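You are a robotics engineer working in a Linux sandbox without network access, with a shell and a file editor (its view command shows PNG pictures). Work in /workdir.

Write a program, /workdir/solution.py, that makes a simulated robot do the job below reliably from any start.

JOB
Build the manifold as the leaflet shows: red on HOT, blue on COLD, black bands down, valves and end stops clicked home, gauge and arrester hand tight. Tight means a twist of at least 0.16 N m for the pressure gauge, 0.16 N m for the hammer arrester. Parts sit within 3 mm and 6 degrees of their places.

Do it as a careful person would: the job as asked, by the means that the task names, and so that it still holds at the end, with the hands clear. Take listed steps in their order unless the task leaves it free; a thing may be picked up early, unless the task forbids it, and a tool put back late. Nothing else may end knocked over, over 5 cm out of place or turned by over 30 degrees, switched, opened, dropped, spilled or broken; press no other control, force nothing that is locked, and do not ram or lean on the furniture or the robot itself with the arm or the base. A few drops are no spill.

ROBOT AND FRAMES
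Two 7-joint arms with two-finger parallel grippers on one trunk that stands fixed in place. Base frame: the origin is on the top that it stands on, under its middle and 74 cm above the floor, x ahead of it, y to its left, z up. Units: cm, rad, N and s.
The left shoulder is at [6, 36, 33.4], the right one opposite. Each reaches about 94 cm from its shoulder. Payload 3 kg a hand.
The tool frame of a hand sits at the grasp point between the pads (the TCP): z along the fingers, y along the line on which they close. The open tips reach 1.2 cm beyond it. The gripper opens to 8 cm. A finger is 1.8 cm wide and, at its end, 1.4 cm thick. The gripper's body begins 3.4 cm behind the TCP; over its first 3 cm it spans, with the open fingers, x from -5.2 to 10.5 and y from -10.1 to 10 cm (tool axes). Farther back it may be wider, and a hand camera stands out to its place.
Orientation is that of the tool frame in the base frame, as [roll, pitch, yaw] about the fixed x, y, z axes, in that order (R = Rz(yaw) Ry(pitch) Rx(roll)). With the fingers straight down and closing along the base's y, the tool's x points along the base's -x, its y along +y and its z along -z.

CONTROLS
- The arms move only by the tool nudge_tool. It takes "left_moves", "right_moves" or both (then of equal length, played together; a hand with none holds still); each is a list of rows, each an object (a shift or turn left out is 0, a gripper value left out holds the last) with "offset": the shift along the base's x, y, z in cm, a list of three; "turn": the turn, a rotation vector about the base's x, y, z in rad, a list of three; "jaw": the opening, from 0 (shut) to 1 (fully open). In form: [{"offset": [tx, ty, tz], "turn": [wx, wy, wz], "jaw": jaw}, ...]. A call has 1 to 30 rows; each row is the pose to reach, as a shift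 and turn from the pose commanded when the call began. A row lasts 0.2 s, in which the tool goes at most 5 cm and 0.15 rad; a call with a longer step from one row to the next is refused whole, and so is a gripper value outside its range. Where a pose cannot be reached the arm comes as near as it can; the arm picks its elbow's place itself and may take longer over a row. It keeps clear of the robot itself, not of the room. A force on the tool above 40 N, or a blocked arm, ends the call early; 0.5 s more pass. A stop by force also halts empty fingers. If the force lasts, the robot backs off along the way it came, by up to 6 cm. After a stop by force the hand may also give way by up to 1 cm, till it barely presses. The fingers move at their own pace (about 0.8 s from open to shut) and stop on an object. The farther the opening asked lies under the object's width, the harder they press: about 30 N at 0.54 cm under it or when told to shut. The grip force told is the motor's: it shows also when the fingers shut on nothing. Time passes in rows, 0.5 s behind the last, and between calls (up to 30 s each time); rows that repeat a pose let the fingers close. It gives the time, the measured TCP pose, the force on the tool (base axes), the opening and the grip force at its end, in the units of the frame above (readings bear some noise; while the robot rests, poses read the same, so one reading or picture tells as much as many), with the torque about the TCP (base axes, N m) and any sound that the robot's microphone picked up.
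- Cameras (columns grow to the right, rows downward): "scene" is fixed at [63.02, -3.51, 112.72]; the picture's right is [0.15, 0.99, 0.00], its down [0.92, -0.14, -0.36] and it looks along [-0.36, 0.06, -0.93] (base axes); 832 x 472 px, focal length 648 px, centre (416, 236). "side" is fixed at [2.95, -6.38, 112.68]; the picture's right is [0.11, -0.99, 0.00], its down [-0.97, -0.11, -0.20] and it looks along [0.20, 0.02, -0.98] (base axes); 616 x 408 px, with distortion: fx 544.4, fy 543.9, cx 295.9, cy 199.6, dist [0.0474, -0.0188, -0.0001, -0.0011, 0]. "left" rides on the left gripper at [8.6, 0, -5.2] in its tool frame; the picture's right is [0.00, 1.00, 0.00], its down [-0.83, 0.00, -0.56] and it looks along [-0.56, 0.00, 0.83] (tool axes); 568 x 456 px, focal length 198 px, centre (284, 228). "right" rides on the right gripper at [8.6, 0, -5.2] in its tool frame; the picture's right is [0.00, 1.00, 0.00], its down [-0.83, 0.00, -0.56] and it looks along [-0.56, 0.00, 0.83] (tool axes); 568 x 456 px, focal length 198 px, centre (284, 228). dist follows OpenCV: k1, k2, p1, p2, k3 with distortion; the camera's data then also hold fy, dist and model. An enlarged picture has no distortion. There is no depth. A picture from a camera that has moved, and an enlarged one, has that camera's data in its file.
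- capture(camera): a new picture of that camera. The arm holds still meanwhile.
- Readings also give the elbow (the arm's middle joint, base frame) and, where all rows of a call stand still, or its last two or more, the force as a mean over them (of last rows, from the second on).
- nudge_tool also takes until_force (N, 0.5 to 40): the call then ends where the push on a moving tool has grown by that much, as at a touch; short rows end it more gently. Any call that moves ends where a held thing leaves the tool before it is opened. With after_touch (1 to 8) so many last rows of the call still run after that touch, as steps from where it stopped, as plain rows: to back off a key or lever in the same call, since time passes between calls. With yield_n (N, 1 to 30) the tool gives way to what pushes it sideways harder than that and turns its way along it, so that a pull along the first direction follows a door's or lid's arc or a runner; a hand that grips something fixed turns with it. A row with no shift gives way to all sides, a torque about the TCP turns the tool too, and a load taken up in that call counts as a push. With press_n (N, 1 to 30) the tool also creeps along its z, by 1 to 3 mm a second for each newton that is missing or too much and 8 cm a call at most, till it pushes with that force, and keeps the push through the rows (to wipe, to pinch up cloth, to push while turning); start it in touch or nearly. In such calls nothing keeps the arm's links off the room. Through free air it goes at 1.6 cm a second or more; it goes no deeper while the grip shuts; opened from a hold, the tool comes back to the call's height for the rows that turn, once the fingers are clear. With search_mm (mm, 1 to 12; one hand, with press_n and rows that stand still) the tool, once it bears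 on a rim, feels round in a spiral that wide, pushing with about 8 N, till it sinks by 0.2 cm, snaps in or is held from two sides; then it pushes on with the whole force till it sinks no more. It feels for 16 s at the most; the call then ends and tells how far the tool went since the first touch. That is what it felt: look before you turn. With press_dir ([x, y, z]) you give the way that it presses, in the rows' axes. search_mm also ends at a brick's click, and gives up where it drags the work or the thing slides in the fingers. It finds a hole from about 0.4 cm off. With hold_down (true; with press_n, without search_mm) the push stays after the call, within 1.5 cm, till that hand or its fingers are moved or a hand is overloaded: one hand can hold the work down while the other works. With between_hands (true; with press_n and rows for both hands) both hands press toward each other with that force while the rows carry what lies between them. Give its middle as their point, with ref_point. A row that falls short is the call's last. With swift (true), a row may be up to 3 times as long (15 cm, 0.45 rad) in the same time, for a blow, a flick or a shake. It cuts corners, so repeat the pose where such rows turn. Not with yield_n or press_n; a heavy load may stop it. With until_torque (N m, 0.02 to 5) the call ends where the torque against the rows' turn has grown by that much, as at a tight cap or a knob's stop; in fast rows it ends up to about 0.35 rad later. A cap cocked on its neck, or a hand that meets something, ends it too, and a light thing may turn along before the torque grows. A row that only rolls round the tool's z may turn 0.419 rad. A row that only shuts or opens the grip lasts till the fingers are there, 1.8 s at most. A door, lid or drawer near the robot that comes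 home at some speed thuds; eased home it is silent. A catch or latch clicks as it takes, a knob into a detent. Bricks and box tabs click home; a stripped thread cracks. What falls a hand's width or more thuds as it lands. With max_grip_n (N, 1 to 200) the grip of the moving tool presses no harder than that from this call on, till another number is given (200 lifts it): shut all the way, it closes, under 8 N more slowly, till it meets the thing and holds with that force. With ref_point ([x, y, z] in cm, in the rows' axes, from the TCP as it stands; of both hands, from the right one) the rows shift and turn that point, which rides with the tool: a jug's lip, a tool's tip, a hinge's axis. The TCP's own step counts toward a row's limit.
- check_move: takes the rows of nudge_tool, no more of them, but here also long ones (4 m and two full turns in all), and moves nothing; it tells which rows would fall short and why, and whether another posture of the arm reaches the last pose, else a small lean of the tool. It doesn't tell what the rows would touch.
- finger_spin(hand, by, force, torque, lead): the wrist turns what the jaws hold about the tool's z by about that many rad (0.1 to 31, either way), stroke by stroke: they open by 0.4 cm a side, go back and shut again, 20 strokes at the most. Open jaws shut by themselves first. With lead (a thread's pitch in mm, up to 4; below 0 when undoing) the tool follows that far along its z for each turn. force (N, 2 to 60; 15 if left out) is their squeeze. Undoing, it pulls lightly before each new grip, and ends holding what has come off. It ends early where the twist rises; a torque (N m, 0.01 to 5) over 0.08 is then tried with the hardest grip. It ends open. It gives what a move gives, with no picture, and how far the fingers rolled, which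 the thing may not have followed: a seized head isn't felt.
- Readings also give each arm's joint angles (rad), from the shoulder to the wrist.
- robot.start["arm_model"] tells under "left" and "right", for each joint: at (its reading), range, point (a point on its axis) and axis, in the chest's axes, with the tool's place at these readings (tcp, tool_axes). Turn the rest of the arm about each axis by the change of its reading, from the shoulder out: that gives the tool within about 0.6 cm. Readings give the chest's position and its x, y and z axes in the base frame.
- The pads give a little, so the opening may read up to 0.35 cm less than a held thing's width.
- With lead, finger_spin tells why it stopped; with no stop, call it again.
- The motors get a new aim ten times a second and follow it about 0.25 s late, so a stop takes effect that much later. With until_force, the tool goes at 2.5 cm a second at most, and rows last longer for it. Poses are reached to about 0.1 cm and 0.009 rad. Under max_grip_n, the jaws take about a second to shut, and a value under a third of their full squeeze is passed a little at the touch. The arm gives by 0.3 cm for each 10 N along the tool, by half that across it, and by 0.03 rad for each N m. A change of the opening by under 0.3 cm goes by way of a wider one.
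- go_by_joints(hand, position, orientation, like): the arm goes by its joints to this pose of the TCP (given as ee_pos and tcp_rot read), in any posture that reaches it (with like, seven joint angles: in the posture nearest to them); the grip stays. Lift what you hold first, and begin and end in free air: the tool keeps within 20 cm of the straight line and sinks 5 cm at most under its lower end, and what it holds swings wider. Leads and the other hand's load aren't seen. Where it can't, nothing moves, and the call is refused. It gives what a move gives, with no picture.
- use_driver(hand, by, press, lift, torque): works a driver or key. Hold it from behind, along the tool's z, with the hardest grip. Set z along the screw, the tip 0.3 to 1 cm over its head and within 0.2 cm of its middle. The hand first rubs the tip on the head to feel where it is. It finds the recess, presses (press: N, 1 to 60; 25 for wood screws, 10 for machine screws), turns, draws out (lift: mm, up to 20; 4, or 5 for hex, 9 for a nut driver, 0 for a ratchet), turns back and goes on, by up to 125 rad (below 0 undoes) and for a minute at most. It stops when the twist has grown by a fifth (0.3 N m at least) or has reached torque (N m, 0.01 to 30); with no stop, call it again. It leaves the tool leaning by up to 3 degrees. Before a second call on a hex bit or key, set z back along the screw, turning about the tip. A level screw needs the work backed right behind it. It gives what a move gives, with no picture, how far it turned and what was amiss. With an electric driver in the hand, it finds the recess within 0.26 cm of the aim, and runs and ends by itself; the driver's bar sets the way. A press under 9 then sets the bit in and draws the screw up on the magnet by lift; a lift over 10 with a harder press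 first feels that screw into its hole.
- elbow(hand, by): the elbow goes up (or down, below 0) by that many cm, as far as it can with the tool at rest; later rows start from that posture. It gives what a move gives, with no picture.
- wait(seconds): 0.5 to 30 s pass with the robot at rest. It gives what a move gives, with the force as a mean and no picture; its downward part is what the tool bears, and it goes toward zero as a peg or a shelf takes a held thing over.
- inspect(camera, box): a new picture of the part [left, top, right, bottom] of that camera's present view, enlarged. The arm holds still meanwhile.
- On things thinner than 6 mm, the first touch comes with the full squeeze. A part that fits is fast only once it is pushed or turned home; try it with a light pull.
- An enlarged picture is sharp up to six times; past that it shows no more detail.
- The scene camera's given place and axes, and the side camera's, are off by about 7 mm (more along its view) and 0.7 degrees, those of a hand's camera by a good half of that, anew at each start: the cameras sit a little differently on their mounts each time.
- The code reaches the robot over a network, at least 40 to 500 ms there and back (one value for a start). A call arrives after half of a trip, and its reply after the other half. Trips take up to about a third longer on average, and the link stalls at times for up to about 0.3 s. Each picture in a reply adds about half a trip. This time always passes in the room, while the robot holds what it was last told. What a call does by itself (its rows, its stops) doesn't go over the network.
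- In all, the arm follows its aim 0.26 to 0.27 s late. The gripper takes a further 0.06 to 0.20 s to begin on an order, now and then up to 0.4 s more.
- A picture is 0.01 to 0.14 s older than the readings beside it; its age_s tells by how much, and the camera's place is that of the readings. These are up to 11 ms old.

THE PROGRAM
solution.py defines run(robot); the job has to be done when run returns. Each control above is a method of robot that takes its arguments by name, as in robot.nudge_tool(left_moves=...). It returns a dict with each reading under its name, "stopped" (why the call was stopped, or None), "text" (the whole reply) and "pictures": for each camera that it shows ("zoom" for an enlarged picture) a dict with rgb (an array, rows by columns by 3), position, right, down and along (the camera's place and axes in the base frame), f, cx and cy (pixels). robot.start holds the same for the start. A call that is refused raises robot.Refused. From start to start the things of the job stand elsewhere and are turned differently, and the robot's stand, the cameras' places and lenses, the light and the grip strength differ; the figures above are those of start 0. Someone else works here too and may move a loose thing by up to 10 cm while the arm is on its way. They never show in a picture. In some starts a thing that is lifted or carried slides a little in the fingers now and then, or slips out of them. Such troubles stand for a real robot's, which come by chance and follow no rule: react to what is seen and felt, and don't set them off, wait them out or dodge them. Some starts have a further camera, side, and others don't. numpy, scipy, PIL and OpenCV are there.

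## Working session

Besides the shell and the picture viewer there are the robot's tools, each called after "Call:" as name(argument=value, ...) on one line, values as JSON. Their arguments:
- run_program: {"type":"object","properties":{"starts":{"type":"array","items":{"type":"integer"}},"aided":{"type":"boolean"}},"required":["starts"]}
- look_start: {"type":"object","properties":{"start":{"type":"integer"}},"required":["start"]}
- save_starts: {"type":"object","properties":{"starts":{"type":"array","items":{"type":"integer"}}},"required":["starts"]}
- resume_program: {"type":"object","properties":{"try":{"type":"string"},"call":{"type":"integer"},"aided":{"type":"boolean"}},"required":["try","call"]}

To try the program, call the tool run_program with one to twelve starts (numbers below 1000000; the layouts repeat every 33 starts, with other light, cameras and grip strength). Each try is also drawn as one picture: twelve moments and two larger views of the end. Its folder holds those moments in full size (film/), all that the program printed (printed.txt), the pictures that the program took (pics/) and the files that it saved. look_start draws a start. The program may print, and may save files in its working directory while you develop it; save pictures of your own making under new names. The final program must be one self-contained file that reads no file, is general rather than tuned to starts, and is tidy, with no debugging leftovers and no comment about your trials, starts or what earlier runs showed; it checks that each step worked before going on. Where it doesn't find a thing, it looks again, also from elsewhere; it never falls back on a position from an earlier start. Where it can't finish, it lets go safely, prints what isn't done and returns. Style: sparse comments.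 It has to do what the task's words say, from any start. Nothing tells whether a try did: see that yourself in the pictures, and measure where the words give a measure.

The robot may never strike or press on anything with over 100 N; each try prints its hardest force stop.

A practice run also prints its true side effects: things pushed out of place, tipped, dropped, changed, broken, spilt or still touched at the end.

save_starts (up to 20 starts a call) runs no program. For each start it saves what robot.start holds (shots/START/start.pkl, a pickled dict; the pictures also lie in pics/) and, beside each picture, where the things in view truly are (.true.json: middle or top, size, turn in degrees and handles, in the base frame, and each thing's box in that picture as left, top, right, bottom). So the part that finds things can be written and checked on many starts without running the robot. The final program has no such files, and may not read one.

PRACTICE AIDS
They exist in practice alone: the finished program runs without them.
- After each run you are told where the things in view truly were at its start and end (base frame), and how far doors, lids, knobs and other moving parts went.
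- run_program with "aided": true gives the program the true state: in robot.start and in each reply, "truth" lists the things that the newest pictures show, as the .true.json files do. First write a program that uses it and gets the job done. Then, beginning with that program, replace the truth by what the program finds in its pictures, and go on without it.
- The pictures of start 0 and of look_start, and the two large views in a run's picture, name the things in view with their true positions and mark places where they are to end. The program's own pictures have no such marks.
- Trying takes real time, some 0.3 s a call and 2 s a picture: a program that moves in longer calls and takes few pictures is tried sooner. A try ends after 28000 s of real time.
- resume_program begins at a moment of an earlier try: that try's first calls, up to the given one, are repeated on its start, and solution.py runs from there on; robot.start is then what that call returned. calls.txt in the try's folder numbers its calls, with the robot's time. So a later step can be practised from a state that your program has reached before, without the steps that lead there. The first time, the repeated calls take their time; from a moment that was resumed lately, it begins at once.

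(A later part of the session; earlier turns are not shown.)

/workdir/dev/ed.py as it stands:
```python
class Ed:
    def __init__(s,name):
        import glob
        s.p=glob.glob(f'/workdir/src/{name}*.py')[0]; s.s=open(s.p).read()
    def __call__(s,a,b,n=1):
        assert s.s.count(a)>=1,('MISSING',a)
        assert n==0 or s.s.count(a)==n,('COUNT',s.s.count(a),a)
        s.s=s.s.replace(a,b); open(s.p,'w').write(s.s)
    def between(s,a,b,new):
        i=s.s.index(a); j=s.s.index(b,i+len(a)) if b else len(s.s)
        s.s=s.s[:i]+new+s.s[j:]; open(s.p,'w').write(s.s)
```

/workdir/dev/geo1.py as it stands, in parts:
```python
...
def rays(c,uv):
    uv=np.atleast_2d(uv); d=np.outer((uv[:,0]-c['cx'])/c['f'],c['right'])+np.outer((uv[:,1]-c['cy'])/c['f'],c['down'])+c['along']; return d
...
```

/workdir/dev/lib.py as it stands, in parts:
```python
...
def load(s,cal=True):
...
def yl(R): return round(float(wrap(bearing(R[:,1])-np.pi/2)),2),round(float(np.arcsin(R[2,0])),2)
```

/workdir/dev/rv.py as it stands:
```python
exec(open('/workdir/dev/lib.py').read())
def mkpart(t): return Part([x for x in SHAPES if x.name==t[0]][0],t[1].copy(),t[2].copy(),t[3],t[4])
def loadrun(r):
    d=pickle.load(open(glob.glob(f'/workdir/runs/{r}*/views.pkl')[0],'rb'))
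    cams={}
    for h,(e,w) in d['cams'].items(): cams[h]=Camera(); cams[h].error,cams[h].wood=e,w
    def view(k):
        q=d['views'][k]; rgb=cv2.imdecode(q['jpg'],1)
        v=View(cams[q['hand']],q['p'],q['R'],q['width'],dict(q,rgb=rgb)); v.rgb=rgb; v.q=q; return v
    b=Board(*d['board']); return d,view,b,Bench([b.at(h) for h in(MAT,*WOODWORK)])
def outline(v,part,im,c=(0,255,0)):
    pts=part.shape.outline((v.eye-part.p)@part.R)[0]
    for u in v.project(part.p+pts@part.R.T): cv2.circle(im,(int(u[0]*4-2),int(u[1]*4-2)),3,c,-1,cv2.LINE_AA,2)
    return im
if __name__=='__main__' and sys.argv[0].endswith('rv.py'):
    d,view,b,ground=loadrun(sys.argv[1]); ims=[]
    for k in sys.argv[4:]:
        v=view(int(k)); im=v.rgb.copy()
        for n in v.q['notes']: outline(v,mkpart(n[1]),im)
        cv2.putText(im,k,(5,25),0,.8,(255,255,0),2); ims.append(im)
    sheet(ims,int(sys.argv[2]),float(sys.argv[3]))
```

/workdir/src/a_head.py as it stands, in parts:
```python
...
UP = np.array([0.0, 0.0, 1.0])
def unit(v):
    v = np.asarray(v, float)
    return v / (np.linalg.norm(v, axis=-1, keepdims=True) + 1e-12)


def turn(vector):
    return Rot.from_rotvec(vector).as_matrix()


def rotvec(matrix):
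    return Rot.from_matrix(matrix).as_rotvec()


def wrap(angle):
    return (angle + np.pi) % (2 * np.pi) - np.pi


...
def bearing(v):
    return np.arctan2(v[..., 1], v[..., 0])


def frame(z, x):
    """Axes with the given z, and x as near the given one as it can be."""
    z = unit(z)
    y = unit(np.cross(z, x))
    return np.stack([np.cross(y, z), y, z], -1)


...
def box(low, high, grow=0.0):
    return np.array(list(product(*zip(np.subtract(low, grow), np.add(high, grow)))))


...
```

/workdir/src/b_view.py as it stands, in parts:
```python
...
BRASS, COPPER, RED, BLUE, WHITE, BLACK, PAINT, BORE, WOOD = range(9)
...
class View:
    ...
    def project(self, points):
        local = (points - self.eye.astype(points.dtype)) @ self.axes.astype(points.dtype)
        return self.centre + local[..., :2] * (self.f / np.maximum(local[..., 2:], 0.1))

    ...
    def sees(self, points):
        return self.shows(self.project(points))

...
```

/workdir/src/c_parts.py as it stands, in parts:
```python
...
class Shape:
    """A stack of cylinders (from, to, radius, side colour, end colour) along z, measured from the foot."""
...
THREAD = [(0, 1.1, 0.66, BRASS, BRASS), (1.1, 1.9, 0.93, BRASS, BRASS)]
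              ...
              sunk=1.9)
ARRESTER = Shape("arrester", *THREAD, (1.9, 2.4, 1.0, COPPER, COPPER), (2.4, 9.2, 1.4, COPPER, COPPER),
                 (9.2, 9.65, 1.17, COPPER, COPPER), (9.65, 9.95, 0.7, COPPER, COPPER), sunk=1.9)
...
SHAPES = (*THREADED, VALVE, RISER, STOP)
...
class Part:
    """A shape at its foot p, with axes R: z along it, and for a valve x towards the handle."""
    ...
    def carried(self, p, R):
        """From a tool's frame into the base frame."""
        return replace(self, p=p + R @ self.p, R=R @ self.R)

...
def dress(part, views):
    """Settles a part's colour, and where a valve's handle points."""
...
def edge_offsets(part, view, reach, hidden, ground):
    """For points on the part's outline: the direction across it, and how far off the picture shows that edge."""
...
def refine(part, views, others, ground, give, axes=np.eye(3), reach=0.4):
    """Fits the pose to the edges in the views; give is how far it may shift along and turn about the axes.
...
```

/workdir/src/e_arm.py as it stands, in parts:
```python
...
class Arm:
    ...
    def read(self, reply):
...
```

View /workdir/v/a.png

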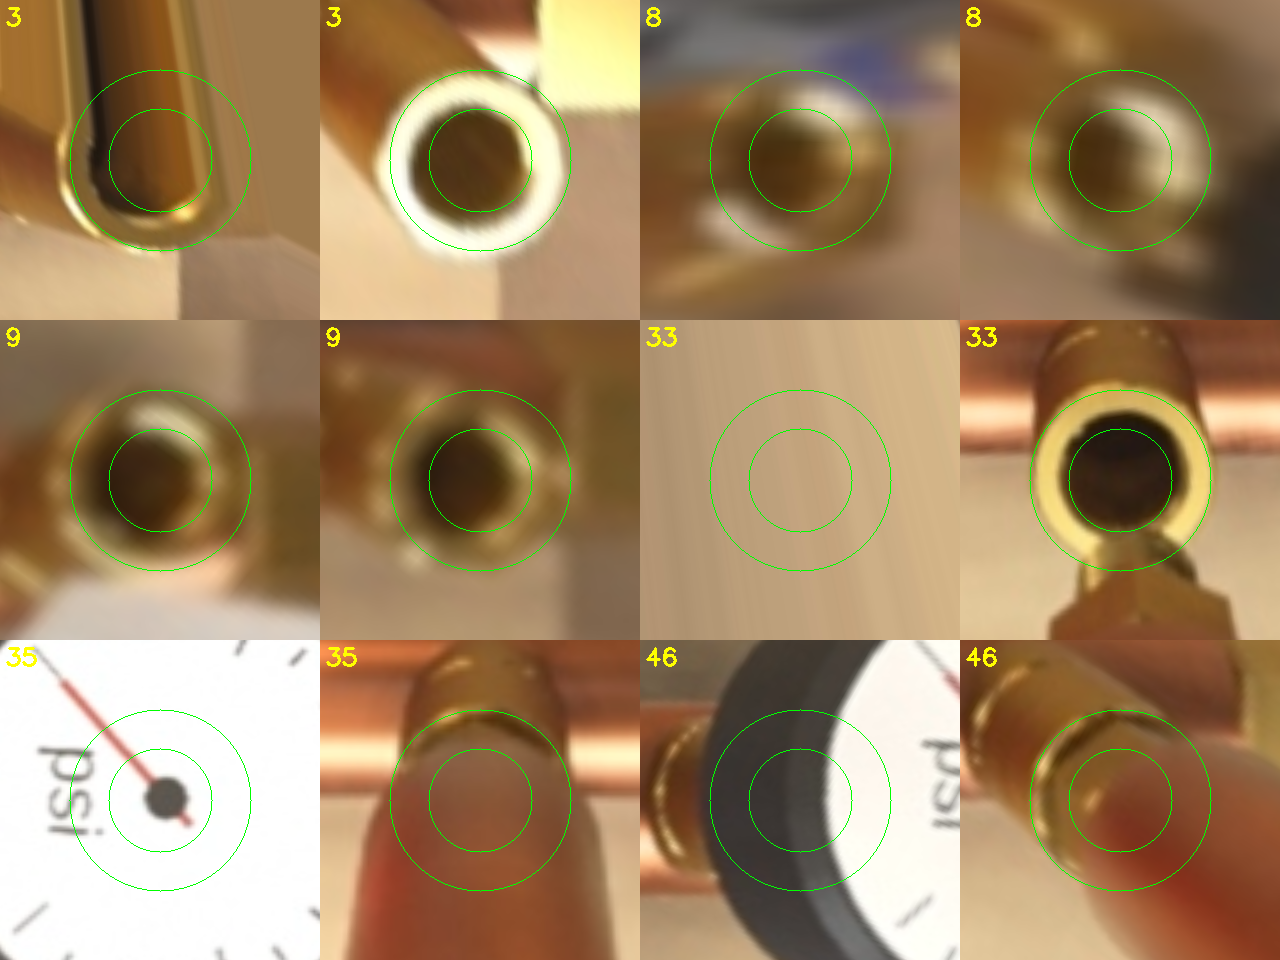

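```bash
cd /workdir; cat > dev/t_list.py <<'EOF'
exec(open('/workdir/dev/rv.py').read())
d,view,b,ground=loadrun(sys.argv[1])
print(*['%d:%s'%(k,'+'.join(n[0][0]+'.'+n[1][0][:2] for n in q['notes'])) for k,q in enumerate(d['views']) if q['notes']])
EOF
python3 dev/t_list.py 025; python3 dev/rv.py 025 3 0.9 24 25 32 33 48 49; tail -30 runs/025_start15/printed.txt | cut -c1-200
```

```text
23:c.ga 24:c.ga 25:h.ga 28:s.ga 29:c.ga 30:c.ga 31:c.ar 32:c.ar 33:h.ar 36:s.ga+s.ar 37:c.ar 38:c.ar 41:s.ar 42:c.ar 43:c.ar 46:s.ga+s.ar 47:c.va 48:c.va 49:h.va 52:s.va 53:c.va 54:c.va 55:c.va 56:c.va 57:h.va 58:c.va 59:c.va 60:h.va 63:s.va+s.va+s.va 64:c.va 65:c.va 66:c.va 67:c.va 70:s.va+s.va+s.va 71:c.va 72:c.va 75:s.va+s.va+s.va 76:c.va 77:c.va 78:h.va 79:c.va 80:c.va 81:h.va 82:c.va 83:c.va 84:h.va 87:s.va+s.va+s.va 88:c.va 89:c.va 92:s.va+s.va+s.va 93:c.va 94:c.va 97:s.va+s.va+s.va 102:c.ri 103:c.ri 104:h.ri 105:c.ri 106:c.ri 107:h.ri 108:c.ri 109:c.ri 110:h.ri 113:s.ri+s.ri+s.ri 114:c.ri 115:c.ri 119:s.ri 120:c.ri 121:c.ri 124:s.ri+s.ri+s.ri 125:c.ri 126:c.ri 130:s.ri 134:s.ri 138:s.ri 142:s.ri 146:s.ri 150:s.ri 154:s.ri 155:c.ri 156:c.ri 160:s.ri 164:s.ri 165:c.ri 166:c.ri 168:s.ri+s.ri+s.ri
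[1176 2232 2340]   cannot follow right 41.30,-1.49,28.00 y-2.79 l0.00 roll 1.93 ["row 3, 4, 5 (row 3: the arm would meet the robot's body; short by 0.7 cm and 0.75 rad; another posture of the "] 0.76,
[1184 2241 2346] inspect v146 riser 2 on HOT False d -0.03,0.15,-0.23 r 0.20,-0.01,-0.00 m0.98
[1185 2241 2347] GRASP right rris(37.26,-1.32,11.62 m0.98) y1.66 l-0.02 cost 0.0 open 2.5
riser 2 on HOT: the riser is not where it was
[1197 2258 2357]   cannot follow right 33.30,-1.49,28.00 y-0.35 l0.00 roll -2.04 ['row 3, 4, 5 (row 3: joint 2, 7 at its end (1 is at the shoulder); short by 0.3 cm and 0.454 rad; another postu'] 1.19
[1206 2269 2363] inspect v150 riser 2 on HOT False d -0.07,0.11,-0.15 r -0.18,-0.02,-0.01 m0.94
[1207 2269 2365] GRASP right rris(37.23,-1.39,11.70 m0.94) y1.66 l-0.01 cost 0.0 open 2.5
riser 2 on HOT: the riser is not where it was
[1227 2297 2380] inspect v154 riser 2 on HOT False d -0.09,0.15,-0.13 r 0.27,0.59,0.00 m0.95
[1228 2297 2381] GRASP right rris(37.17,-1.32,11.72 m0.95) y1.66 l-0.02 cost 0.0 open 2.5
[1237 2313 2390]   held rris(0.15,0.00,6.69 ax -0.02,-0.00,-1.00 m0.86) w 1.19
[1240 2318 2398]   unload from -1.29,-1.15,9.00 foot 37.27,-1.25,11.68
[1247 2327 2410] GRASP right rris(37.30,-8.25,11.53 m0.91) y1.48 l-0.00 cost 0.0 open 2.5
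riser 3 on HOT: the riser is not where it was
[1263 2343 2421] inspect v160 riser 3 on HOT False d -0.06,0.17,-0.02 r -1.09,0.79,-0.01 m0.69
[1264 2343 2422] GRASP right rris(37.18,-8.39,11.83 m0.69) y1.48 l0.01 cost 0.0 open 2.5
riser 3 on HOT: the riser is not where it was
[1281 2365 2434] inspect v164 riser 3 on HOT False d -0.04,0.25,-0.16 r -0.85,0.56,-0.01 m0.96
[1282 2365 2435] GRASP right rris(37.22,-8.29,11.69 m0.96) y1.48 l0.01 cost 0.0 open 2.5
[1290 2378 2443]   held rris(-0.04,0.00,6.67 ax -0.01,-0.00,-1.00 m0.83) w 1.21
[1293 2382 2450]   unload from -1.61,-1.11,10.04 foot 37.30,-8.27,11.64
[1304 2396 2465]   cannot follow right 33.30,-1.49,28.00 y-0.35 l0.00 roll -2.04 ['row 3, 4, 5 (row 3: joint 2, 7 at its end (1 is at the shoulder); short by 0.2 cm and 0.454 rad; another postu'] 1.09
[1308 2399 2467]   cannot follow right 33.30,-1.49,28.00 y-0.35 l0.00 roll -2.04 ['row 3, 4, 5 (row 3: joint 2, 7 at its end (1 is at the shoulder); short by 0.3 cm and 0.454 rad; another postu'] 1.09
[1309 2399 2467]   cannot follow right 53.30,-9.49,28.00 y-0.35 l0.45 roll -1.58 ['row 3, 4, 5 (row 3: joint 2, 7 at its end (1 is at the shoulder); short by 1.8 cm and 0.977 rad; another postu'] 1.09
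[1309 2399 2468] inspect v168 riser 1 on HOT False d -0.02,0.14,-0.22 r 0.18,0.21,-0.00 m1.00
[1309 2399 2468] inspect v168 riser 2 on HOT False d -0.03,0.18,-0.14 r -0.64,0.53,-0.00 m0.90
[1309 2399 2468] inspect v168 riser 3 on HOT False d -0.07,0.20,-0.22 r -0.46,1.15,-0.01 m1.00
Stopped: a part does not stay in its place
Not done: riser 3 on HOT, riser 1 on COLD, riser 2 on COLD, riser 3 on COLD, end stop 1 on HOT, end stop 2 on HOT, end stop 3 on HOT, end stop 1 on COLD, end stop 2 on COLD, end stop 3 on COLD
[1312 2408 2472] end
```

View /workdir/v/a.png

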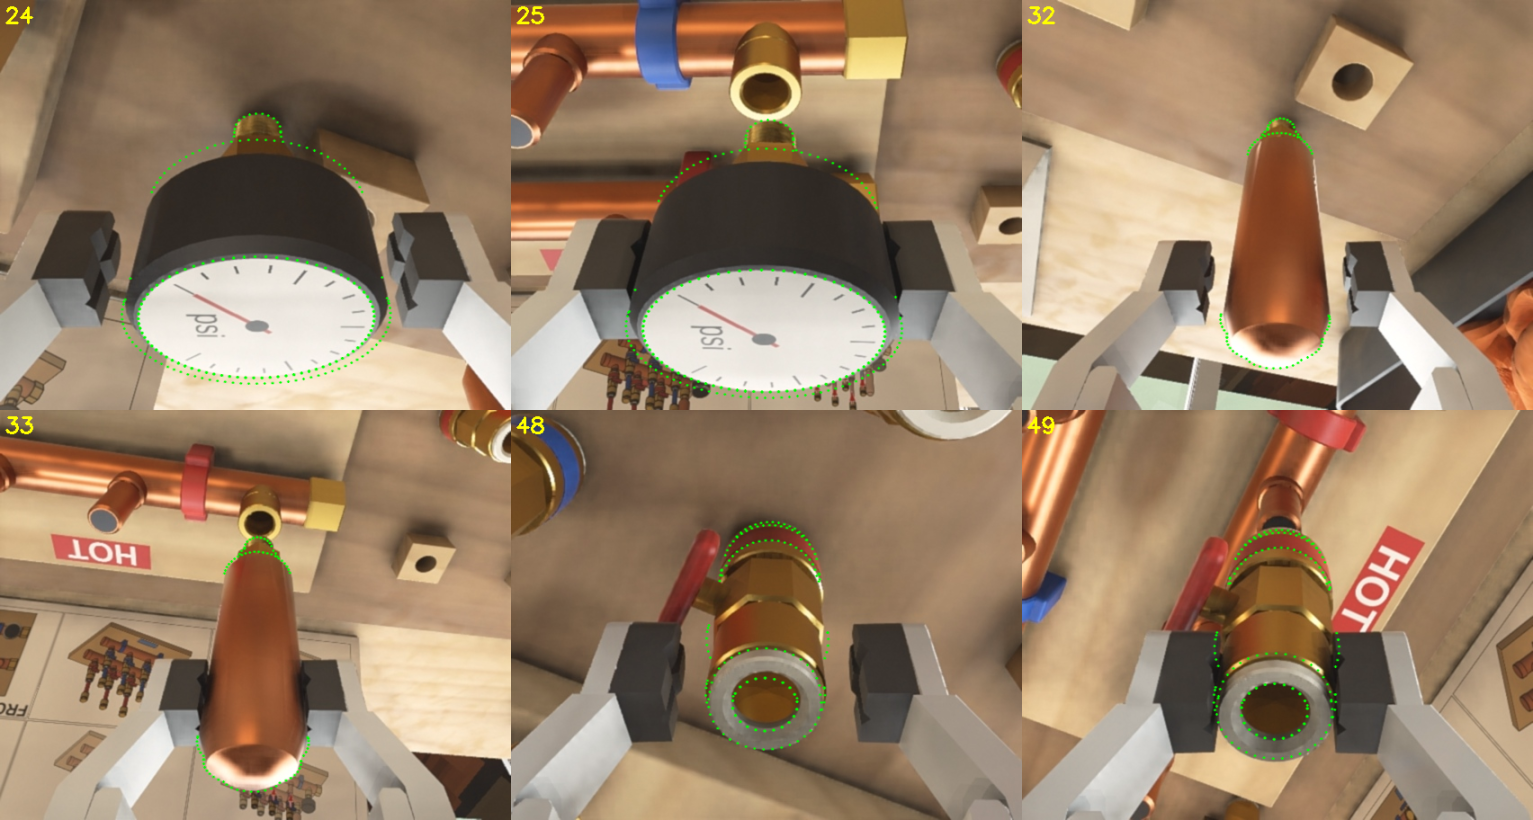

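```bash
cd /workdir; cat > /tmp/e1.py <<'EOF'
exec(open('/workdir/dev/ed.py').read())
e=Ed('c_')
e("for shift in (-0.015, 0.015))","for shift in (-0.002, 0.002))")
e("np.linalg.norm(eye) < 0.3)","np.linalg.norm(eye) < 0.4)")
e=Ed('d_')
e("PORT_Y = 14.47","PORT_Y = 14.3")
EOF
python3 /tmp/e1.py
cat > dev/t_dim.py <<'EOF'
exec(open('/workdir/dev/rv.py').read())
shape=[s for s in SHAPES if s.name.startswith(sys.argv[1])][0]
groups=[]
for r in sys.argv[2:]:
    d,view,b,ground=loadrun(r)
    for k,q in enumerate(d['views']):
        for n in q['notes']:
            if n[1][0]!=shape.name: continue
            p=mkpart(n[1])
            if not p.upright: continue
            prev=d['views'][k-1]['notes']
            if n[0]=='confirm' and prev and prev[0][0]=='confirm' and p.p[2]<3:
                p.R=frame(UP,p.R[:,0]); p.p[2]=0.9 if p.p[2]>.45 else 0
                groups.append([p,[view(k-1),view(k)],ground,(.3,.3,.001,.001,.001,.001)])
            elif n[0]=='seat' and len(groups)<40:
                p.p[2]={'gauge':7.1,'arrester':7.1,'valve':7.68,'riser':11.85,'end stop':17.85}[shape.name]
                groups.append([p,[view(k-2),view(k-1),view(k)],ground,(.3,.3,.03,.03,.03,.001)])
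print(len(groups))
R=[];keys={}
for g,(p,vs,ground,give) in enumerate(groups):
    f=refine(p,vs,[],ground,give,reach=.3)
    for v in vs:
        if not v.sees(f.middle): continue
        pts,ac,found,sure=edge_offsets(f,v,0.3,np.zeros(v.rgb.shape[:2],np.uint8),ground)
        loc=(pts-f.p)@f.R; a=ac@f.R; out=unit(loc*[1,1,0])
        for i in range(len(pts)):
            if sure[i]<=0: continue
            z,r=round(loc[i,2],3),round(np.hypot(*loc[i,:2]),3)
            iscirc=np.isclose(shape.stack[:,:2],z,atol=1e-3).any() 
            key=(z if iscirc else -1,r); kk=keys.setdefault(key,len(keys))
            R.append((g,kk,a[i,2],a[i]@out[i],found[i],sure[i],*ac[i],*np.cross(pts[i]-f.middle,ac[i])))
    groups[g].append(np.r_[f.middle-p.middle,rotvec(f.R@p.R.T)])
R=np.array(R); n=len(R); G=len(groups); K=len(keys)
A=np.zeros((n,6*G+2*K)); ar=np.arange(n)
for j in range(6): A[ar,6*R[:,0].astype(int)+j]=R[:,6+j]
A[ar,6*G+2*R[:,1].astype(int)]=R[:,2]; A[ar,6*G+2*R[:,1].astype(int)+1]=R[:,3]
pr=np.r_[np.concatenate([1/np.array(g[3]) for g in groups]),np.full(2*K,1/.2)]**2
x0=np.r_[np.concatenate([g[4] for g in groups]),np.zeros(2*K)]
x=np.zeros(A.shape[1])
for sc in(.3,.2,.1,.06,.04,.04):
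    w=.1*R[:,5]**2/(1+((A@x-R[:,4])/sc)**2)
    H=A.T*w@A+np.diag(pr); x=np.linalg.solve(H,A.T@(w*R[:,4])-pr*x0)
sd=np.sqrt(np.diag(np.linalg.inv(H))); res=A@x-R[:,4]
for key,k in sorted(keys.items()):
    m=R[:,1]==k; i=6*G+2*k
    print(key,'n',m.sum(),'dz %.2f(%.2f) dr %.2f(%.2f)'%(x[i],sd[i],x[i+1],sd[i+1]),'inl %.2f'%np.mean(abs(res[m])<.05))
EOF
for s in gauge arr valve riser; do echo $s; timeout 250 python3 dev/t_dim.py $s 025; done
```

```text
gauge
4
(-1, np.float64(0.66)) n 4 dz 0.00(0.20) dr -0.04(0.05) inl 1.00
(-1, np.float64(2.2)) n 20 dz 0.00(0.20) dr 0.01(0.03) inl 1.00
(-1, np.float64(2.5)) n 233 dz -0.00(0.20) dr -0.02(0.01) inl 0.92
(np.float64(-0.0), np.float64(0.66)) n 12 dz 0.09(0.09) dr -0.07(0.05) inl 1.00
(np.float64(1.1), np.float64(0.93)) n 2 dz 0.04(0.18) dr -0.08(0.11) inl 1.00
(np.float64(3.0), np.float64(2.5)) n 381 dz 0.40(0.04) dr -0.06(0.01) inl 0.86
(np.float64(5.0), np.float64(2.5)) n 17 dz -0.00(0.20) dr -0.01(0.03) inl 0.82
(np.float64(5.39), np.float64(2.2)) n 502 dz 0.10(0.03) dr 0.02(0.01) inl 0.92
(np.float64(5.39), np.float64(2.5)) n 588 dz -0.21(0.03) dr 0.00(0.01) inl 0.65
(np.float64(5.4), np.float64(2.2)) n 607 dz 0.13(0.03) dr 0.02(0.01) inl 0.87
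arr
5
(-1, np.float64(0.66)) n 6 dz -0.00(0.20) dr 0.04(0.07) inl 0.33
(-1, np.float64(1.4)) n 909 dz -0.00(0.20) dr -0.03(0.01) inl 0.76
(np.float64(0.0), np.float64(0.66)) n 66 dz 0.10(0.13) dr 0.01(0.05) inl 0.35
(np.float64(1.1), np.float64(0.93)) n 32 dz -0.01(0.18) dr 0.10(0.07) inl 0.38
(np.float64(2.4), np.float64(1.4)) n 264 dz 0.01(0.07) dr -0.19(0.03) inl 0.31
(np.float64(9.2), np.float64(1.4)) n 170 dz -0.09(0.07) dr -0.07(0.02) inl 0.72
(np.float64(9.65), np.float64(1.17)) n 148 dz 0.03(0.08) dr -0.06(0.06) inl 0.57
(np.float64(9.95), np.float64(0.7)) n 10 dz -0.02(0.11) dr -0.01(0.15) inl 0.40
valve
26
(-1, np.float64(0.62)) n 18 dz 0.00(0.20) dr 0.04(0.03) inl 1.00
(-1, np.float64(1.08)) n 63 dz 0.00(0.20) dr 0.03(0.03) inl 0.73
(-1, np.float64(1.17)) n 374 dz -0.00(0.20) dr -0.08(0.01) inl 0.40
(-1, np.float64(1.35)) n 60 dz -0.00(0.20) dr -0.04(0.04) inl 0.25
(-1, np.float64(1.4)) n 1526 dz -0.00(0.20) dr -0.07(0.01) inl 0.37
(-1, np.float64(1.42)) n 568 dz 0.00(0.20) dr -0.03(0.01) inl 0.29
(np.float64(-0.0), np.float64(1.2)) n 41 dz 0.04(0.16) dr -0.04(0.12) inl 0.59
(np.float64(0.2), np.float64(1.35)) n 905 dz 0.12(0.05) dr 0.03(0.02) inl 0.56
(np.float64(0.6), np.float64(1.42)) n 1479 dz 0.17(0.03) dr 0.04(0.01) inl 0.68
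(np.float64(1.5), np.float64(1.35)) n 1263 dz 0.04(0.03) dr -0.00(0.01) inl 0.52
(np.float64(1.5), np.float64(1.42)) n 233 dz -0.01(0.17) dr -0.02(0.02) inl 0.37
(np.float64(2.1), np.float64(1.4)) n 374 dz -0.02(0.14) dr 0.01(0.01) inl 0.48
(np.float64(4.1), np.float64(1.4)) n 751 dz -0.00(0.06) dr -0.11(0.01) inl 0.44
(np.float64(5.75), np.float64(0.62)) n 9 dz -0.01(0.20) dr 0.03(0.04) inl 1.00
(np.float64(5.75), np.float64(1.08)) n 1100 dz -0.02(0.03) dr 0.01(0.01) inl 0.62
(np.float64(5.75), np.float64(1.17)) n 637 dz 0.15(0.05) dr -0.06(0.01) inl 0.87
(np.float64(6.0), np.float64(0.62)) n 942 dz -0.13(0.02) dr 0.03(0.01) inl 0.95
(np.float64(6.0), np.float64(1.08)) n 1151 dz -0.03(0.02) dr 0.02(0.01) inl 0.91
(np.float64(6.01), np.float64(0.62)) n 1005 dz -0.21(0.02) dr 0.03(0.01) inl 0.92
riser
22
(-1, np.float64(0.635)) n 4768 dz -0.00(0.20) dr -0.03(0.00) inl 0.70
(-1, np.float64(0.645)) n 358 dz -0.00(0.20) dr 0.01(0.01) inl 0.67
(np.float64(0.0), np.float64(0.635)) n 408 dz 0.29(0.10) dr 0.03(0.03) inl 0.22
(np.float64(2.0), np.float64(0.645)) n 622 dz 0.12(0.04) dr 0.11(0.02) inl 0.43
(np.float64(2.6), np.float64(0.635)) n 678 dz -0.15(0.03) dr -0.02(0.01) inl 0.96
(np.float64(2.6), np.float64(0.645)) n 120 dz -0.07(0.15) dr -0.02(0.01) inl 0.92
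(np.float64(7.8), np.float64(0.635)) n 703 dz -0.13(0.02) dr -0.01(0.01) inl 0.72
```

```bash
cd /workdir; python3 - <<'EOF'
import json,glob
for s in (15,16):
    f=sorted(glob.glob(f'shots/{s}/pics/*scene*.true.json'))[0]
    d=json.load(open(f))
    for t in (d if isinstance(d,list) else d.get('things',d))[::2]: print({k:v for k,v in t.items() if k!='box'})
    break
EOF
python3 dev/rv.py 025 3 0.9 103 104 113 56 57 66
```

```text
{'name': 'red riser pipe', 'centre': [45.0, -34.5, 4.8], 'size': [1.3, 1.3, 7.8], 'yaw': -90.0, 'tilt': 0, 'foot_top_z': [0.9, 8.7]}
{'name': 'blue riser pipe', 'centre': [45.0, -20.5, 4.8], 'size': [1.3, 1.3, 7.8], 'yaw': -90.0, 'tilt': 0, 'foot_top_z': [0.9, 8.7]}
{'name': 'blue riser pipe', 'centre': [37.5, -27.5, 4.8], 'size': [1.3, 1.3, 7.8], 'yaw': -90.0, 'tilt': 0, 'foot_top_z': [0.9, 8.7]}
{'name': 'red stop valve', 'centre': [23.5, 39.0, 3.9], 'size': [3.0, 4.0, 6.0], 'yaw': -90.0, 'tilt': 0, 'foot_top_z': [0.9, 6.9]}
{'name': 'blue stop valve', 'centre': [23.5, 25.0, 3.9], 'size': [3.0, 4.0, 6.0], 'yaw': -90.0, 'tilt': 0, 'foot_top_z': [0.9, 6.9]}
{'name': 'blue stop valve', 'centre': [31.0, 32.0, 3.9], 'size': [3.0, 4.0, 6.0], 'yaw': -90.0, 'tilt': 0, 'foot_top_z': [0.9, 6.9]}
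{'name': 'push-fit end stop', 'centre': [21.9, -17.4, 2.2], 'size': [2.3, 2.3, 2.5], 'yaw': -77.0, 'tilt': 0, 'foot_top_z': [0.9, 3.4]}
{'name': 'push-fit end stop', 'centre': [24.5, -41.4, 2.2], 'size': [2.3, 2.3, 2.5], 'yaw': 167.0, 'tilt': 0, 'foot_top_z': [0.9, 3.4]}
```

View /workdir/v/a.png

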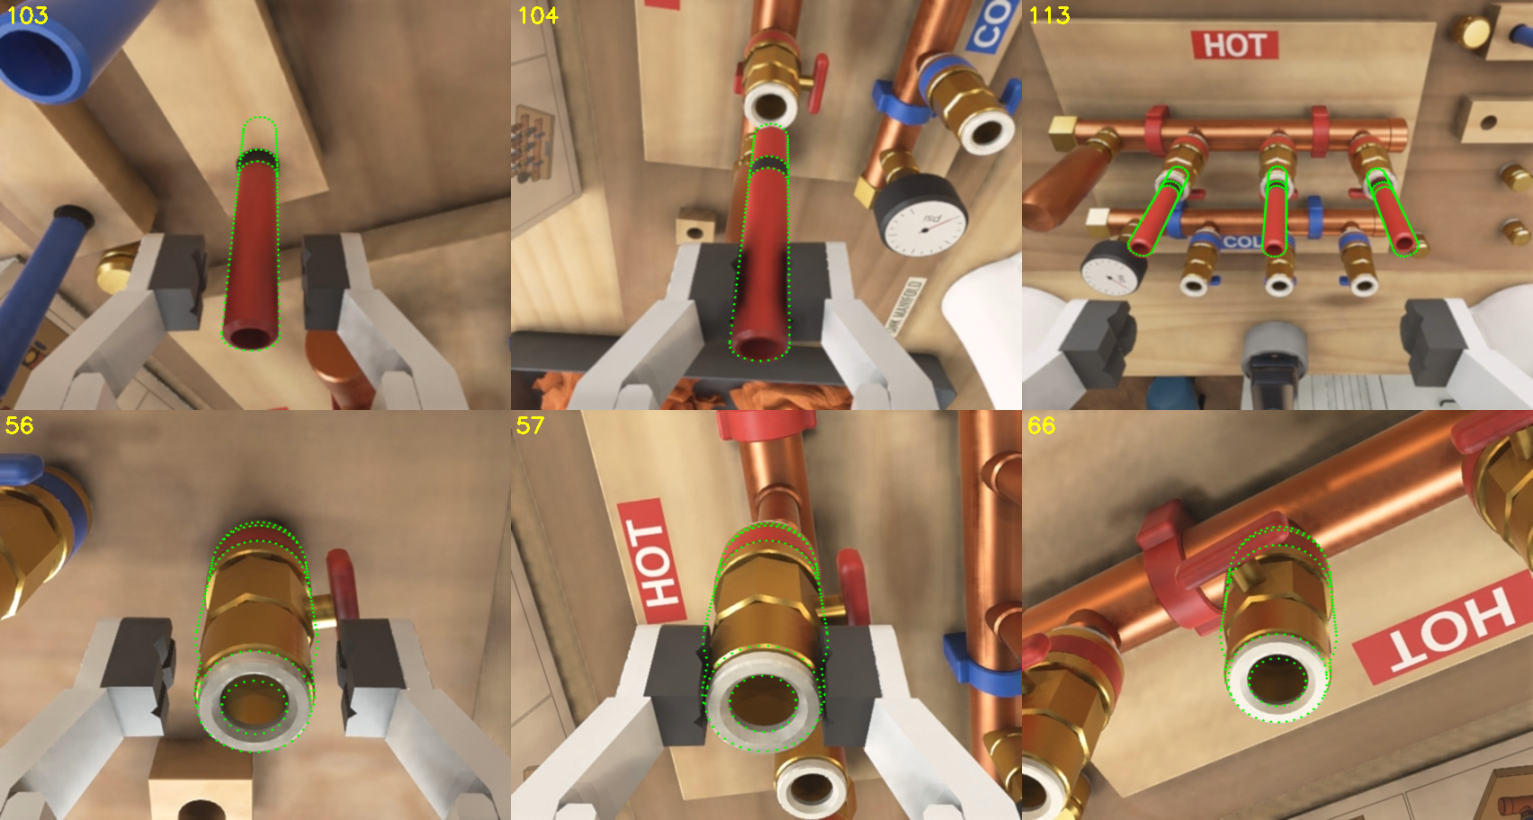

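```bash
cd /workdir; cat > /tmp/e1.py <<'EOF'
exec(open('/workdir/dev/ed.py').read())
e=Ed('c_')
e.between("THREAD = [","THREADED =",'''THREAD = [(0, 1.1, 0.63, BRASS, BRASS), (1.1, 1.9, 0.93, BRASS, BRASS)]
GAUGE = Shape("gauge", *THREAD, (1.9, 3.35, 0.5, BRASS, BRASS), (3.35, 5.2, 2.47, BLACK, BLACK), (5.2, 5.5, 2.22, BLACK, WHITE),
              sunk=1.9)
ARRESTER = Shape("arrester", *THREAD, (1.9, 2.8, 1.0, COPPER, COPPER), (2.8, 9.05, 1.37, COPPER, COPPER),
                 (9.05, 9.65, 1.11, COPPER, COPPER), (9.65, 9.95, 0.7, COPPER, COPPER), sunk=1.9)
VALVE = Shape("valve", (0, 0.25, 1.2, WHITE, WHITE), (0.25, 2.1, 1.35, BRASS, BRASS), (0.65, 1.52, 1.42, PAINT, PAINT),
              (2.1, 4.1, 1.32, BRASS, BRASS), (4.1, 5.75, 1.12, BRASS, BRASS), (5.75, 5.98, 1.1, WHITE, WHITE),
              (-0.01, 5.99, 0.66, BORE, BORE))
RISER = Shape("riser", (0, 7.8, 0.45, PAINT, PAINT), (0.13, 7.67, 0.615, PAINT, PAINT), (2.0, 2.48, 0.63, BLACK, BLACK), sunk=1.9)
STOP = Shape("end stop", (0, 0.25, 1.05, WHITE, WHITE), (0.25, 2.3, 1.15, BRASS, BRASS), (2.3, 2.5, 1.05, BRASS, BRASS),
             (-0.01, 1.0, 0.66, BORE, BORE))
''')
e("""        colour = np.where(nearest - half > ends.min(0), side, end)[np.arange(len(rays)), enter.argmin(1)]
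""","""        collet = (end == BORE) & ((nearest + half - ends.min(0)) * np.abs(rays[:, 2:]) < 0.24)
        colour = np.where(nearest - half > ends.min(0), side, np.where(collet, WHITE, end))[np.arange(len(rays)), enter.argmin(1)]
""")
EOF
python3 /tmp/e1.py; cat dev/ed.py; sed -i "s/print(key,/m.sum()>40 and print('%.2f %.2f'%key,/" dev/t_dim.py
for s in gauge arr valve riser; do echo $s; timeout 250 python3 dev/t_dim.py $s 025; done
```

```text
class Ed:
    def __init__(s,name):
        import glob
        s.p=glob.glob(f'/workdir/src/{name}*.py')[0]; s.s=open(s.p).read()
    def __call__(s,a,b,n=1):
        assert s.s.count(a)>=1,('MISSING',a)
        assert n==0 or s.s.count(a)==n,('COUNT',s.s.count(a),a)
        s.s=s.s.replace(a,b); open(s.p,'w').write(s.s)
    def between(s,a,b,new):
        i=s.s.index(a); j=s.s.index(b,i+len(a)) if b else len(s.s)
        s.s=s.s[:i]+new+s.s[j:]; open(s.p,'w').write(s.s)
gauge
4
-1.00 2.47 n 182 dz -0.00(0.20) dr 0.01(0.01) inl 0.93
3.35 2.47 n 372 dz 0.06(0.04) dr -0.01(0.01) inl 0.91
5.20 2.47 n 520 dz -0.04(0.04) dr 0.04(0.01) inl 0.71
5.50 2.22 n 856 dz 0.00(0.02) dr 0.00(0.01) inl 0.87
arr
5
-1.00 1.37 n 843 dz -0.00(0.20) dr -0.00(0.01) inl 0.77
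-0.00 0.63 n 66 dz 0.04(0.13) dr 0.01(0.05) inl 0.45
1.10 0.93 n 78 dz -0.04(0.16) dr 0.13(0.04) inl 0.24
1.90 1.00 n 76 dz 0.20(0.14) dr 0.03(0.07) inl 0.38
2.80 1.37 n 195 dz -0.33(0.10) dr -0.18(0.03) inl 0.22
9.05 1.37 n 160 dz -0.07(0.07) dr -0.01(0.02) inl 0.77
9.65 1.11 n 166 dz 0.01(0.06) dr 0.00(0.04) inl 0.64
valve
26
-1.00 1.10 n 66 dz -0.00(0.20) dr 0.01(0.03) inl 0.73
-1.00 1.12 n 451 dz -0.00(0.20) dr -0.03(0.01) inl 0.42
-1.00 1.32 n 1141 dz -0.00(0.20) dr -0.02(0.01) inl 0.41
-1.00 1.35 n 553 dz -0.00(0.20) dr 0.04(0.01) inl 0.41
-1.00 1.42 n 568 dz -0.00(0.20) dr -0.03(0.01) inl 0.29
0.00 1.20 n 172 dz 0.10(0.14) dr 0.02(0.09) inl 0.62
0.25 1.35 n 909 dz 0.09(0.05) dr 0.03(0.02) inl 0.56
0.65 1.42 n 1481 dz 0.11(0.03) dr 0.04(0.01) inl 0.65
1.52 1.35 n 1416 dz 0.05(0.03) dr 0.01(0.01) inl 0.53
1.52 1.42 n 410 dz 0.12(0.13) dr -0.00(0.01) inl 0.40
2.10 1.35 n 261 dz -0.06(0.16) dr 0.06(0.02) inl 0.45
4.10 1.32 n 712 dz 0.01(0.06) dr -0.04(0.01) inl 0.42
5.75 0.66 n 625 dz 0.02(0.03) dr 0.01(0.01) inl 0.94
5.75 1.10 n 1128 dz -0.03(0.02) dr -0.01(0.01) inl 0.62
5.75 1.12 n 222 dz 0.03(0.14) dr -0.01(0.01) inl 0.85
5.98 0.66 n 688 dz -0.11(0.02) dr -0.00(0.01) inl 0.96
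5.98 1.10 n 1464 dz -0.01(0.02) dr -0.00(0.01) inl 0.94
5.99 0.66 n 132 dz -0.04(0.14) dr 0.00(0.02) inl 0.97
riser
22
-1.00 0.61 n 4680 dz 0.00(0.20) dr -0.01(0.00) inl 0.72
-1.00 0.63 n 362 dz 0.00(0.20) dr 0.02(0.01) inl 0.70
0.13 0.61 n 443 dz 0.23(0.08) dr 0.01(0.03) inl 0.28
2.00 0.63 n 600 dz 0.11(0.04) dr 0.13(0.02) inl 0.42
2.48 0.61 n 681 dz -0.03(0.03) dr 0.01(0.01) inl 0.96
2.48 0.63 n 125 dz -0.05(0.14) dr 0.00(0.01) inl 0.95
7.67 0.61 n 670 dz -0.03(0.02) dr 0.02(0.01) inl 0.74
```

```bash
cd /workdir; cat > dev/t_hand.py <<'EOF'
exec(open('/workdir/dev/rv.py').read())
d,view,b,ground=loadrun(sys.argv[1])
yaw=lambda p:np.degrees(wrap(bearing(p.R[:,0])-np.pi))
for k,q in enumerate(d['views']):
    for n in q['notes']:
        if n[1][0]!='valve': continue
        p=mkpart(n[1]); prev=d['views'][k-1]['notes']
        if n[0]=='confirm' and prev and prev[0][0]=='confirm' and p.p[2]<3:
            vs=[view(k-1),view(k)]; f=refine(p,vs,[],ground,(.5,.5,.03,.015,.015,.015))
            print(k,'loose',f.p,'m%.2f'%f.match,'survey %.1f'%yaw(p),'far %.1f near %.1f both %.1f'%tuple(yaw(dress(f,v)) for v in(vs[:1],vs[1:],vs)),yl(vs[0].R))
        if n[0]=='hold':
            p=mkpart(n[2]); v=view(k); f=refine(p,[v],[],ground,(0.15, 0.03, 0.4, 0.005, 0.05, 0.005),v.R,.5)
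            print(k,' hold',(f.p-p.p)@v.R,np.degrees(rotvec(f.R@p.R.T))@v.R,'m%.2f'%f.match,'%.1f -> %.1f'%(yaw(p),yaw(dress(f,[v]))))
        if n[0]=='seat' and k in (75,97):
            vs=[view(k-2),view(k-1),view(k)]; f=refine(p,vs,[],ground,(0.2, 0.2, 0.5, 0.05, 0.05, 0.01))
            print(k,'seat',f.p,np.degrees(f.R[:2,2]),'m%.2f'%f.match,*['%.1f'%yaw(dress(f,v)) for v in(vs[:1],vs[1:2],vs[2:],vs)])
EOF
timeout 250 python3 dev/t_hand.py 025
```

```text
48 loose [31.509 25.065  0.893] m0.90 survey 0.1 far -0.6 near -2.9 both -1.8 (-1.13, 0.3)
49  hold [ 0.016  0.014 -0.018] [-0.034  0.292 -0.011] m0.91 0.2 -> -2.8
55 loose [33.135 38.397  0.903] m0.94 survey -80.7 far -80.7 near -80.9 both -80.9 (-0.56, 0.04)
56 loose [33.188 38.392  0.894] m0.92 survey -80.7 far -80.9 near -76.1 both -79.5 (-0.0, 0.3)
57  hold [ 0.083 -0.007  0.154] [0.011 0.467 0.004] m0.94 0.4 -> 6.2
59 loose [23.982 38.982  0.897] m0.91 survey 0.7 far -0.6 near -1.2 both -1.2 (-0.61, 0.75)
60  hold [-0.097  0.    -0.213] [-0.013 -1.983 -0.013] m0.76 -0.0 -> -4.2
75 seat [37.275  5.725  7.621] [-0.263  0.002] m0.77 -5.0 1.0 0.4 -0.2
75 seat [37.207 -1.297  7.634] [0.155 0.392] m0.84 -2.5 2.9 120.3 -0.2
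75 seat [37.167 -8.283  7.779] [ 0.912 -0.221] m0.84 -3.8 -0.2 -7.2 -2.7
77 loose [31.518 31.973  0.881] m0.87 survey -1.6 far -0.5 near -1.0 both -0.5 (0.09, 0.45)
78  hold [ 0.105 -0.007  0.139] [0.02  0.843 0.009] m0.70 0.1 -> -1.2
80 loose [23.955 24.995  0.883] m0.91 survey -0.5 far -0.5 near -1.8 both -0.6 (-0.78, 0.6)
81  hold [-0.025 -0.006  0.023] [ 0.008 -0.002  0.006] m0.82 -0.1 -> -3.1
83 loose [23.99  32.003  0.888] m0.95 survey -0.5 far 0.1 near 0.7 both 0.1 (-0.44, 0.6)
84  hold [-0.05   0.003  0.018] [-0.013 -0.417 -0.009] m0.87 0.2 -> 1.3
97 seat [27.644  5.784  7.629] [ 0.382 -0.421] m0.79 1.0 3.4 2.3 2.3
97 seat [27.616 -1.268  7.677] [ 1.051 -1.031] m0.82 -1.9 8.6 1.7 1.7
97 seat [27.577 -8.316  7.693] [ 1.13  -0.599] m0.87 -3.2 -2.5 -2.5 -2.7
```

```bash
cd /workdir; cat > dev/t_h2.py <<'EOF'
exec(open('/workdir/dev/rv.py').read())
d,view,b,ground=loadrun('025')
ims=[]
for k in (47,48,58,59,76,77,79,80,82,83):
    v=view(k); kk=k if k in(48,59,77,80,83) else k+1
    p=mkpart(d['views'][kk]['notes'][0][1]); p=refine(p,[view(kk-1),view(kk)],[],ground,(.5,.5,.03,.015,.015,.015)); p.R=turn(UP*np.pi)
    c=v.project(p.p+p.R@[2.2,0,3.1]); s=v.f/np.linalg.norm(v.eye-p.middle)*2.2
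    M=np.float32([[150/s,0,150-(c[0]-.5)*150/s],[0,150/s,150-(c[1]-.5)*150/s]]); im=cv2.warpAffine(v.rgb,M,(300,300),flags=cv2.INTER_CUBIC)
    x0,x1,y1,z0,z1=map(float,sys.argv[1:6])
    B=box([x0,-y1,z0],[x1,y1,z1]); U=(v.project(p.p+B@p.R.T)-c)*150/s+150
    for i in range(8):
        for j in range(i):
            if (B[i]!=B[j]).sum()==1: cv2.line(im,tuple(map(int,U[i])),tuple(map(int,U[j])),(0,255,0),1)
    ims.append(im)
cv2.imwrite('v/a.png',np.vstack([np.hstack(ims[i:i+5]) for i in (0,5)])[:,:,::-1])
EOF
python3 dev/t_h2.py 2.1 2.5 1.5 2.6 3.6
```

```text
(no output)
```

View /workdir/v/a.png

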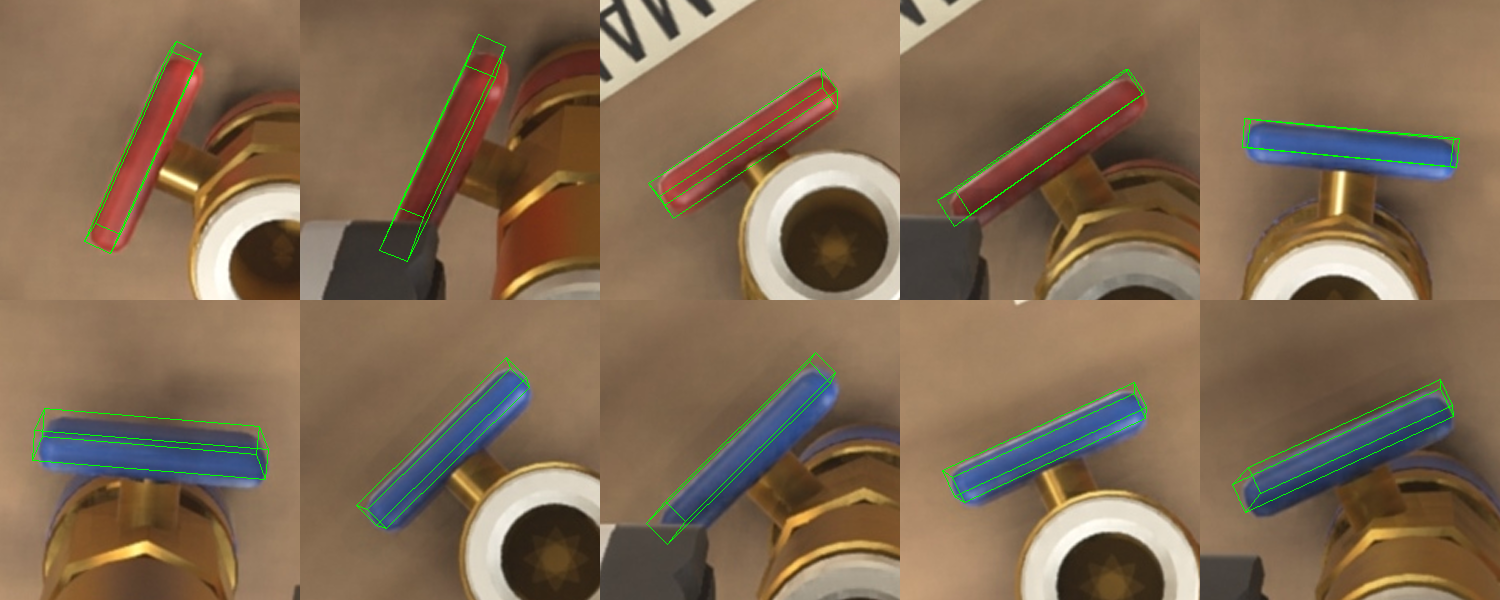

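```bash
cd /workdir; cat > dev/t_h3.py <<'EOF'
exec(open('/workdir/dev/rv.py').read())
d,view,b,ground=loadrun('025')
BAR=Shape("handle",(0,3.0,0.15,PAINT,PAINT),(0.12,2.88,0.29,PAINT,PAINT))
def hy(p,vs):
    h=Part(BAR,np.array([2.2,-1.5,3.1]),frame([0,1,0],UP)).carried(p.p,p.R)
    f=refine(h,vs,[] ,ground,(.15,.3,.03,.01,.01,.15),p.R,.3)
    m=(f.middle-p.p)@p.R; a=f.R[:,2]@p.R; y=np.degrees(wrap(bearing(p.R[:,0])-np.pi))
    return '(%.1f %.1f r%.2f m%.2f)'%(y+np.degrees(bearing(m)),y+np.degrees(bearing(a))-90,np.hypot(*m[:2]),f.match)
for k,q in enumerate(d['views']):
    for n in q['notes']:
        if n[1][0]!='valve': continue
        p=mkpart(n[1]); prev=d['views'][k-1]['notes']
        if n[0]=='confirm' and prev and prev[0][0]=='confirm' and p.p[2]<3:
            vs=[view(k-1),view(k)]; f=refine(p,vs,[],ground,(.5,.5,.03,.015,.015,.015))
            print(k,'loose',*[hy(dress(f,v),v) for v in(vs[:1],vs[1:],vs)])
        if n[0]=='hold':
            p=mkpart(n[2]); v=view(k); f=refine(p,[v],[],ground,(0.15, 0.03, 0.4, 0.005, 0.05, 0.005),v.R,.5)
            print(k,' hold',hy(f,[v]))
        if n[0]=='seat' and k in (75,97):
            vs=[view(k-2),view(k-1),view(k)]; f=refine(p,vs,[],ground,(0.2, 0.2, 0.5, 0.05, 0.05, 0.01))
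            print(k,'seat',*[hy(f,v) for v in(vs[:1],vs[1:2],vs[2:],vs)])
EOF
timeout 250 python3 dev/t_h3.py
```

```text
48 loose (2.1 -0.5 r2.22 m1.00) (0.0 -0.5 r2.17 m1.00) (1.3 -1.1 r2.20 m1.00)
49  hold (0.5 0.2 r2.18 m1.00)
55 loose (-80.7 -80.7 r2.20 m0.00) (-81.9 -80.0 r2.22 m1.00) (-81.9 -80.0 r2.22 m1.00)
56 loose (-81.4 -80.0 r2.22 m1.00) (-80.1 -78.2 r2.23 m1.00) (-81.4 -80.0 r2.22 m1.00)
57  hold (0.5 2.2 r2.22 m1.00)
59 loose (-0.8 -0.2 r2.28 m0.98) (1.0 -1.5 r2.17 m0.97) (-0.7 -0.1 r2.21 m0.94)
60  hold (-1.7 -0.3 r2.24 m1.00)
75 seat (0.8 -3.9 r2.31 m0.71) (1.7 -0.2 r2.22 m0.85) (0.8 1.2 r2.33 m0.82) (0.8 -3.1 r2.28 m0.63)
75 seat (0.9 -3.2 r2.29 m0.76) (4.6 -2.6 r2.17 m0.75) (1.1 -2.5 r2.25 m0.62) (0.9 -3.0 r2.27 m0.69)
75 seat (-2.0 -4.6 r2.27 m0.77) (-2.1 -0.6 r2.16 m0.84) (-1.2 -6.1 r2.27 m0.64) (-1.2 -3.4 r2.23 m0.64)
77 loose (-0.1 -0.2 r2.18 m1.00) (-0.9 -0.4 r2.12 m0.67) (-0.4 -0.1 r2.18 m0.99)
78  hold (1.5 1.6 r2.10 m0.85)
80 loose (0.2 -0.4 r2.21 m0.98) (-0.3 -0.6 r2.16 m1.00) (0.4 -0.8 r2.20 m0.99)
81  hold (0.7 -1.2 r2.17 m1.00)
83 loose (0.2 -0.2 r2.22 m0.98) (1.1 1.7 r2.18 m0.95) (0.3 0.2 r2.21 m0.97)
84  hold (1.6 0.4 r2.12 m1.00)
97 seat (3.7 0.9 r2.32 m0.71) (0.1 4.0 r2.28 m0.93) (0.3 3.2 r2.24 m1.00) (1.7 1.7 r2.28 m0.78)
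97 seat (1.3 -2.0 r2.30 m0.96) (-1.1 3.3 r2.30 m0.83) (-0.2 -0.8 r2.32 m0.67) (0.2 -0.4 r2.32 m0.76)
97 seat (-0.7 -4.6 r2.29 m0.91) (-3.9 -2.0 r2.30 m0.84) (-2.8 -2.4 r2.27 m0.98) (-3.2 -2.6 r2.28 m0.89)
```

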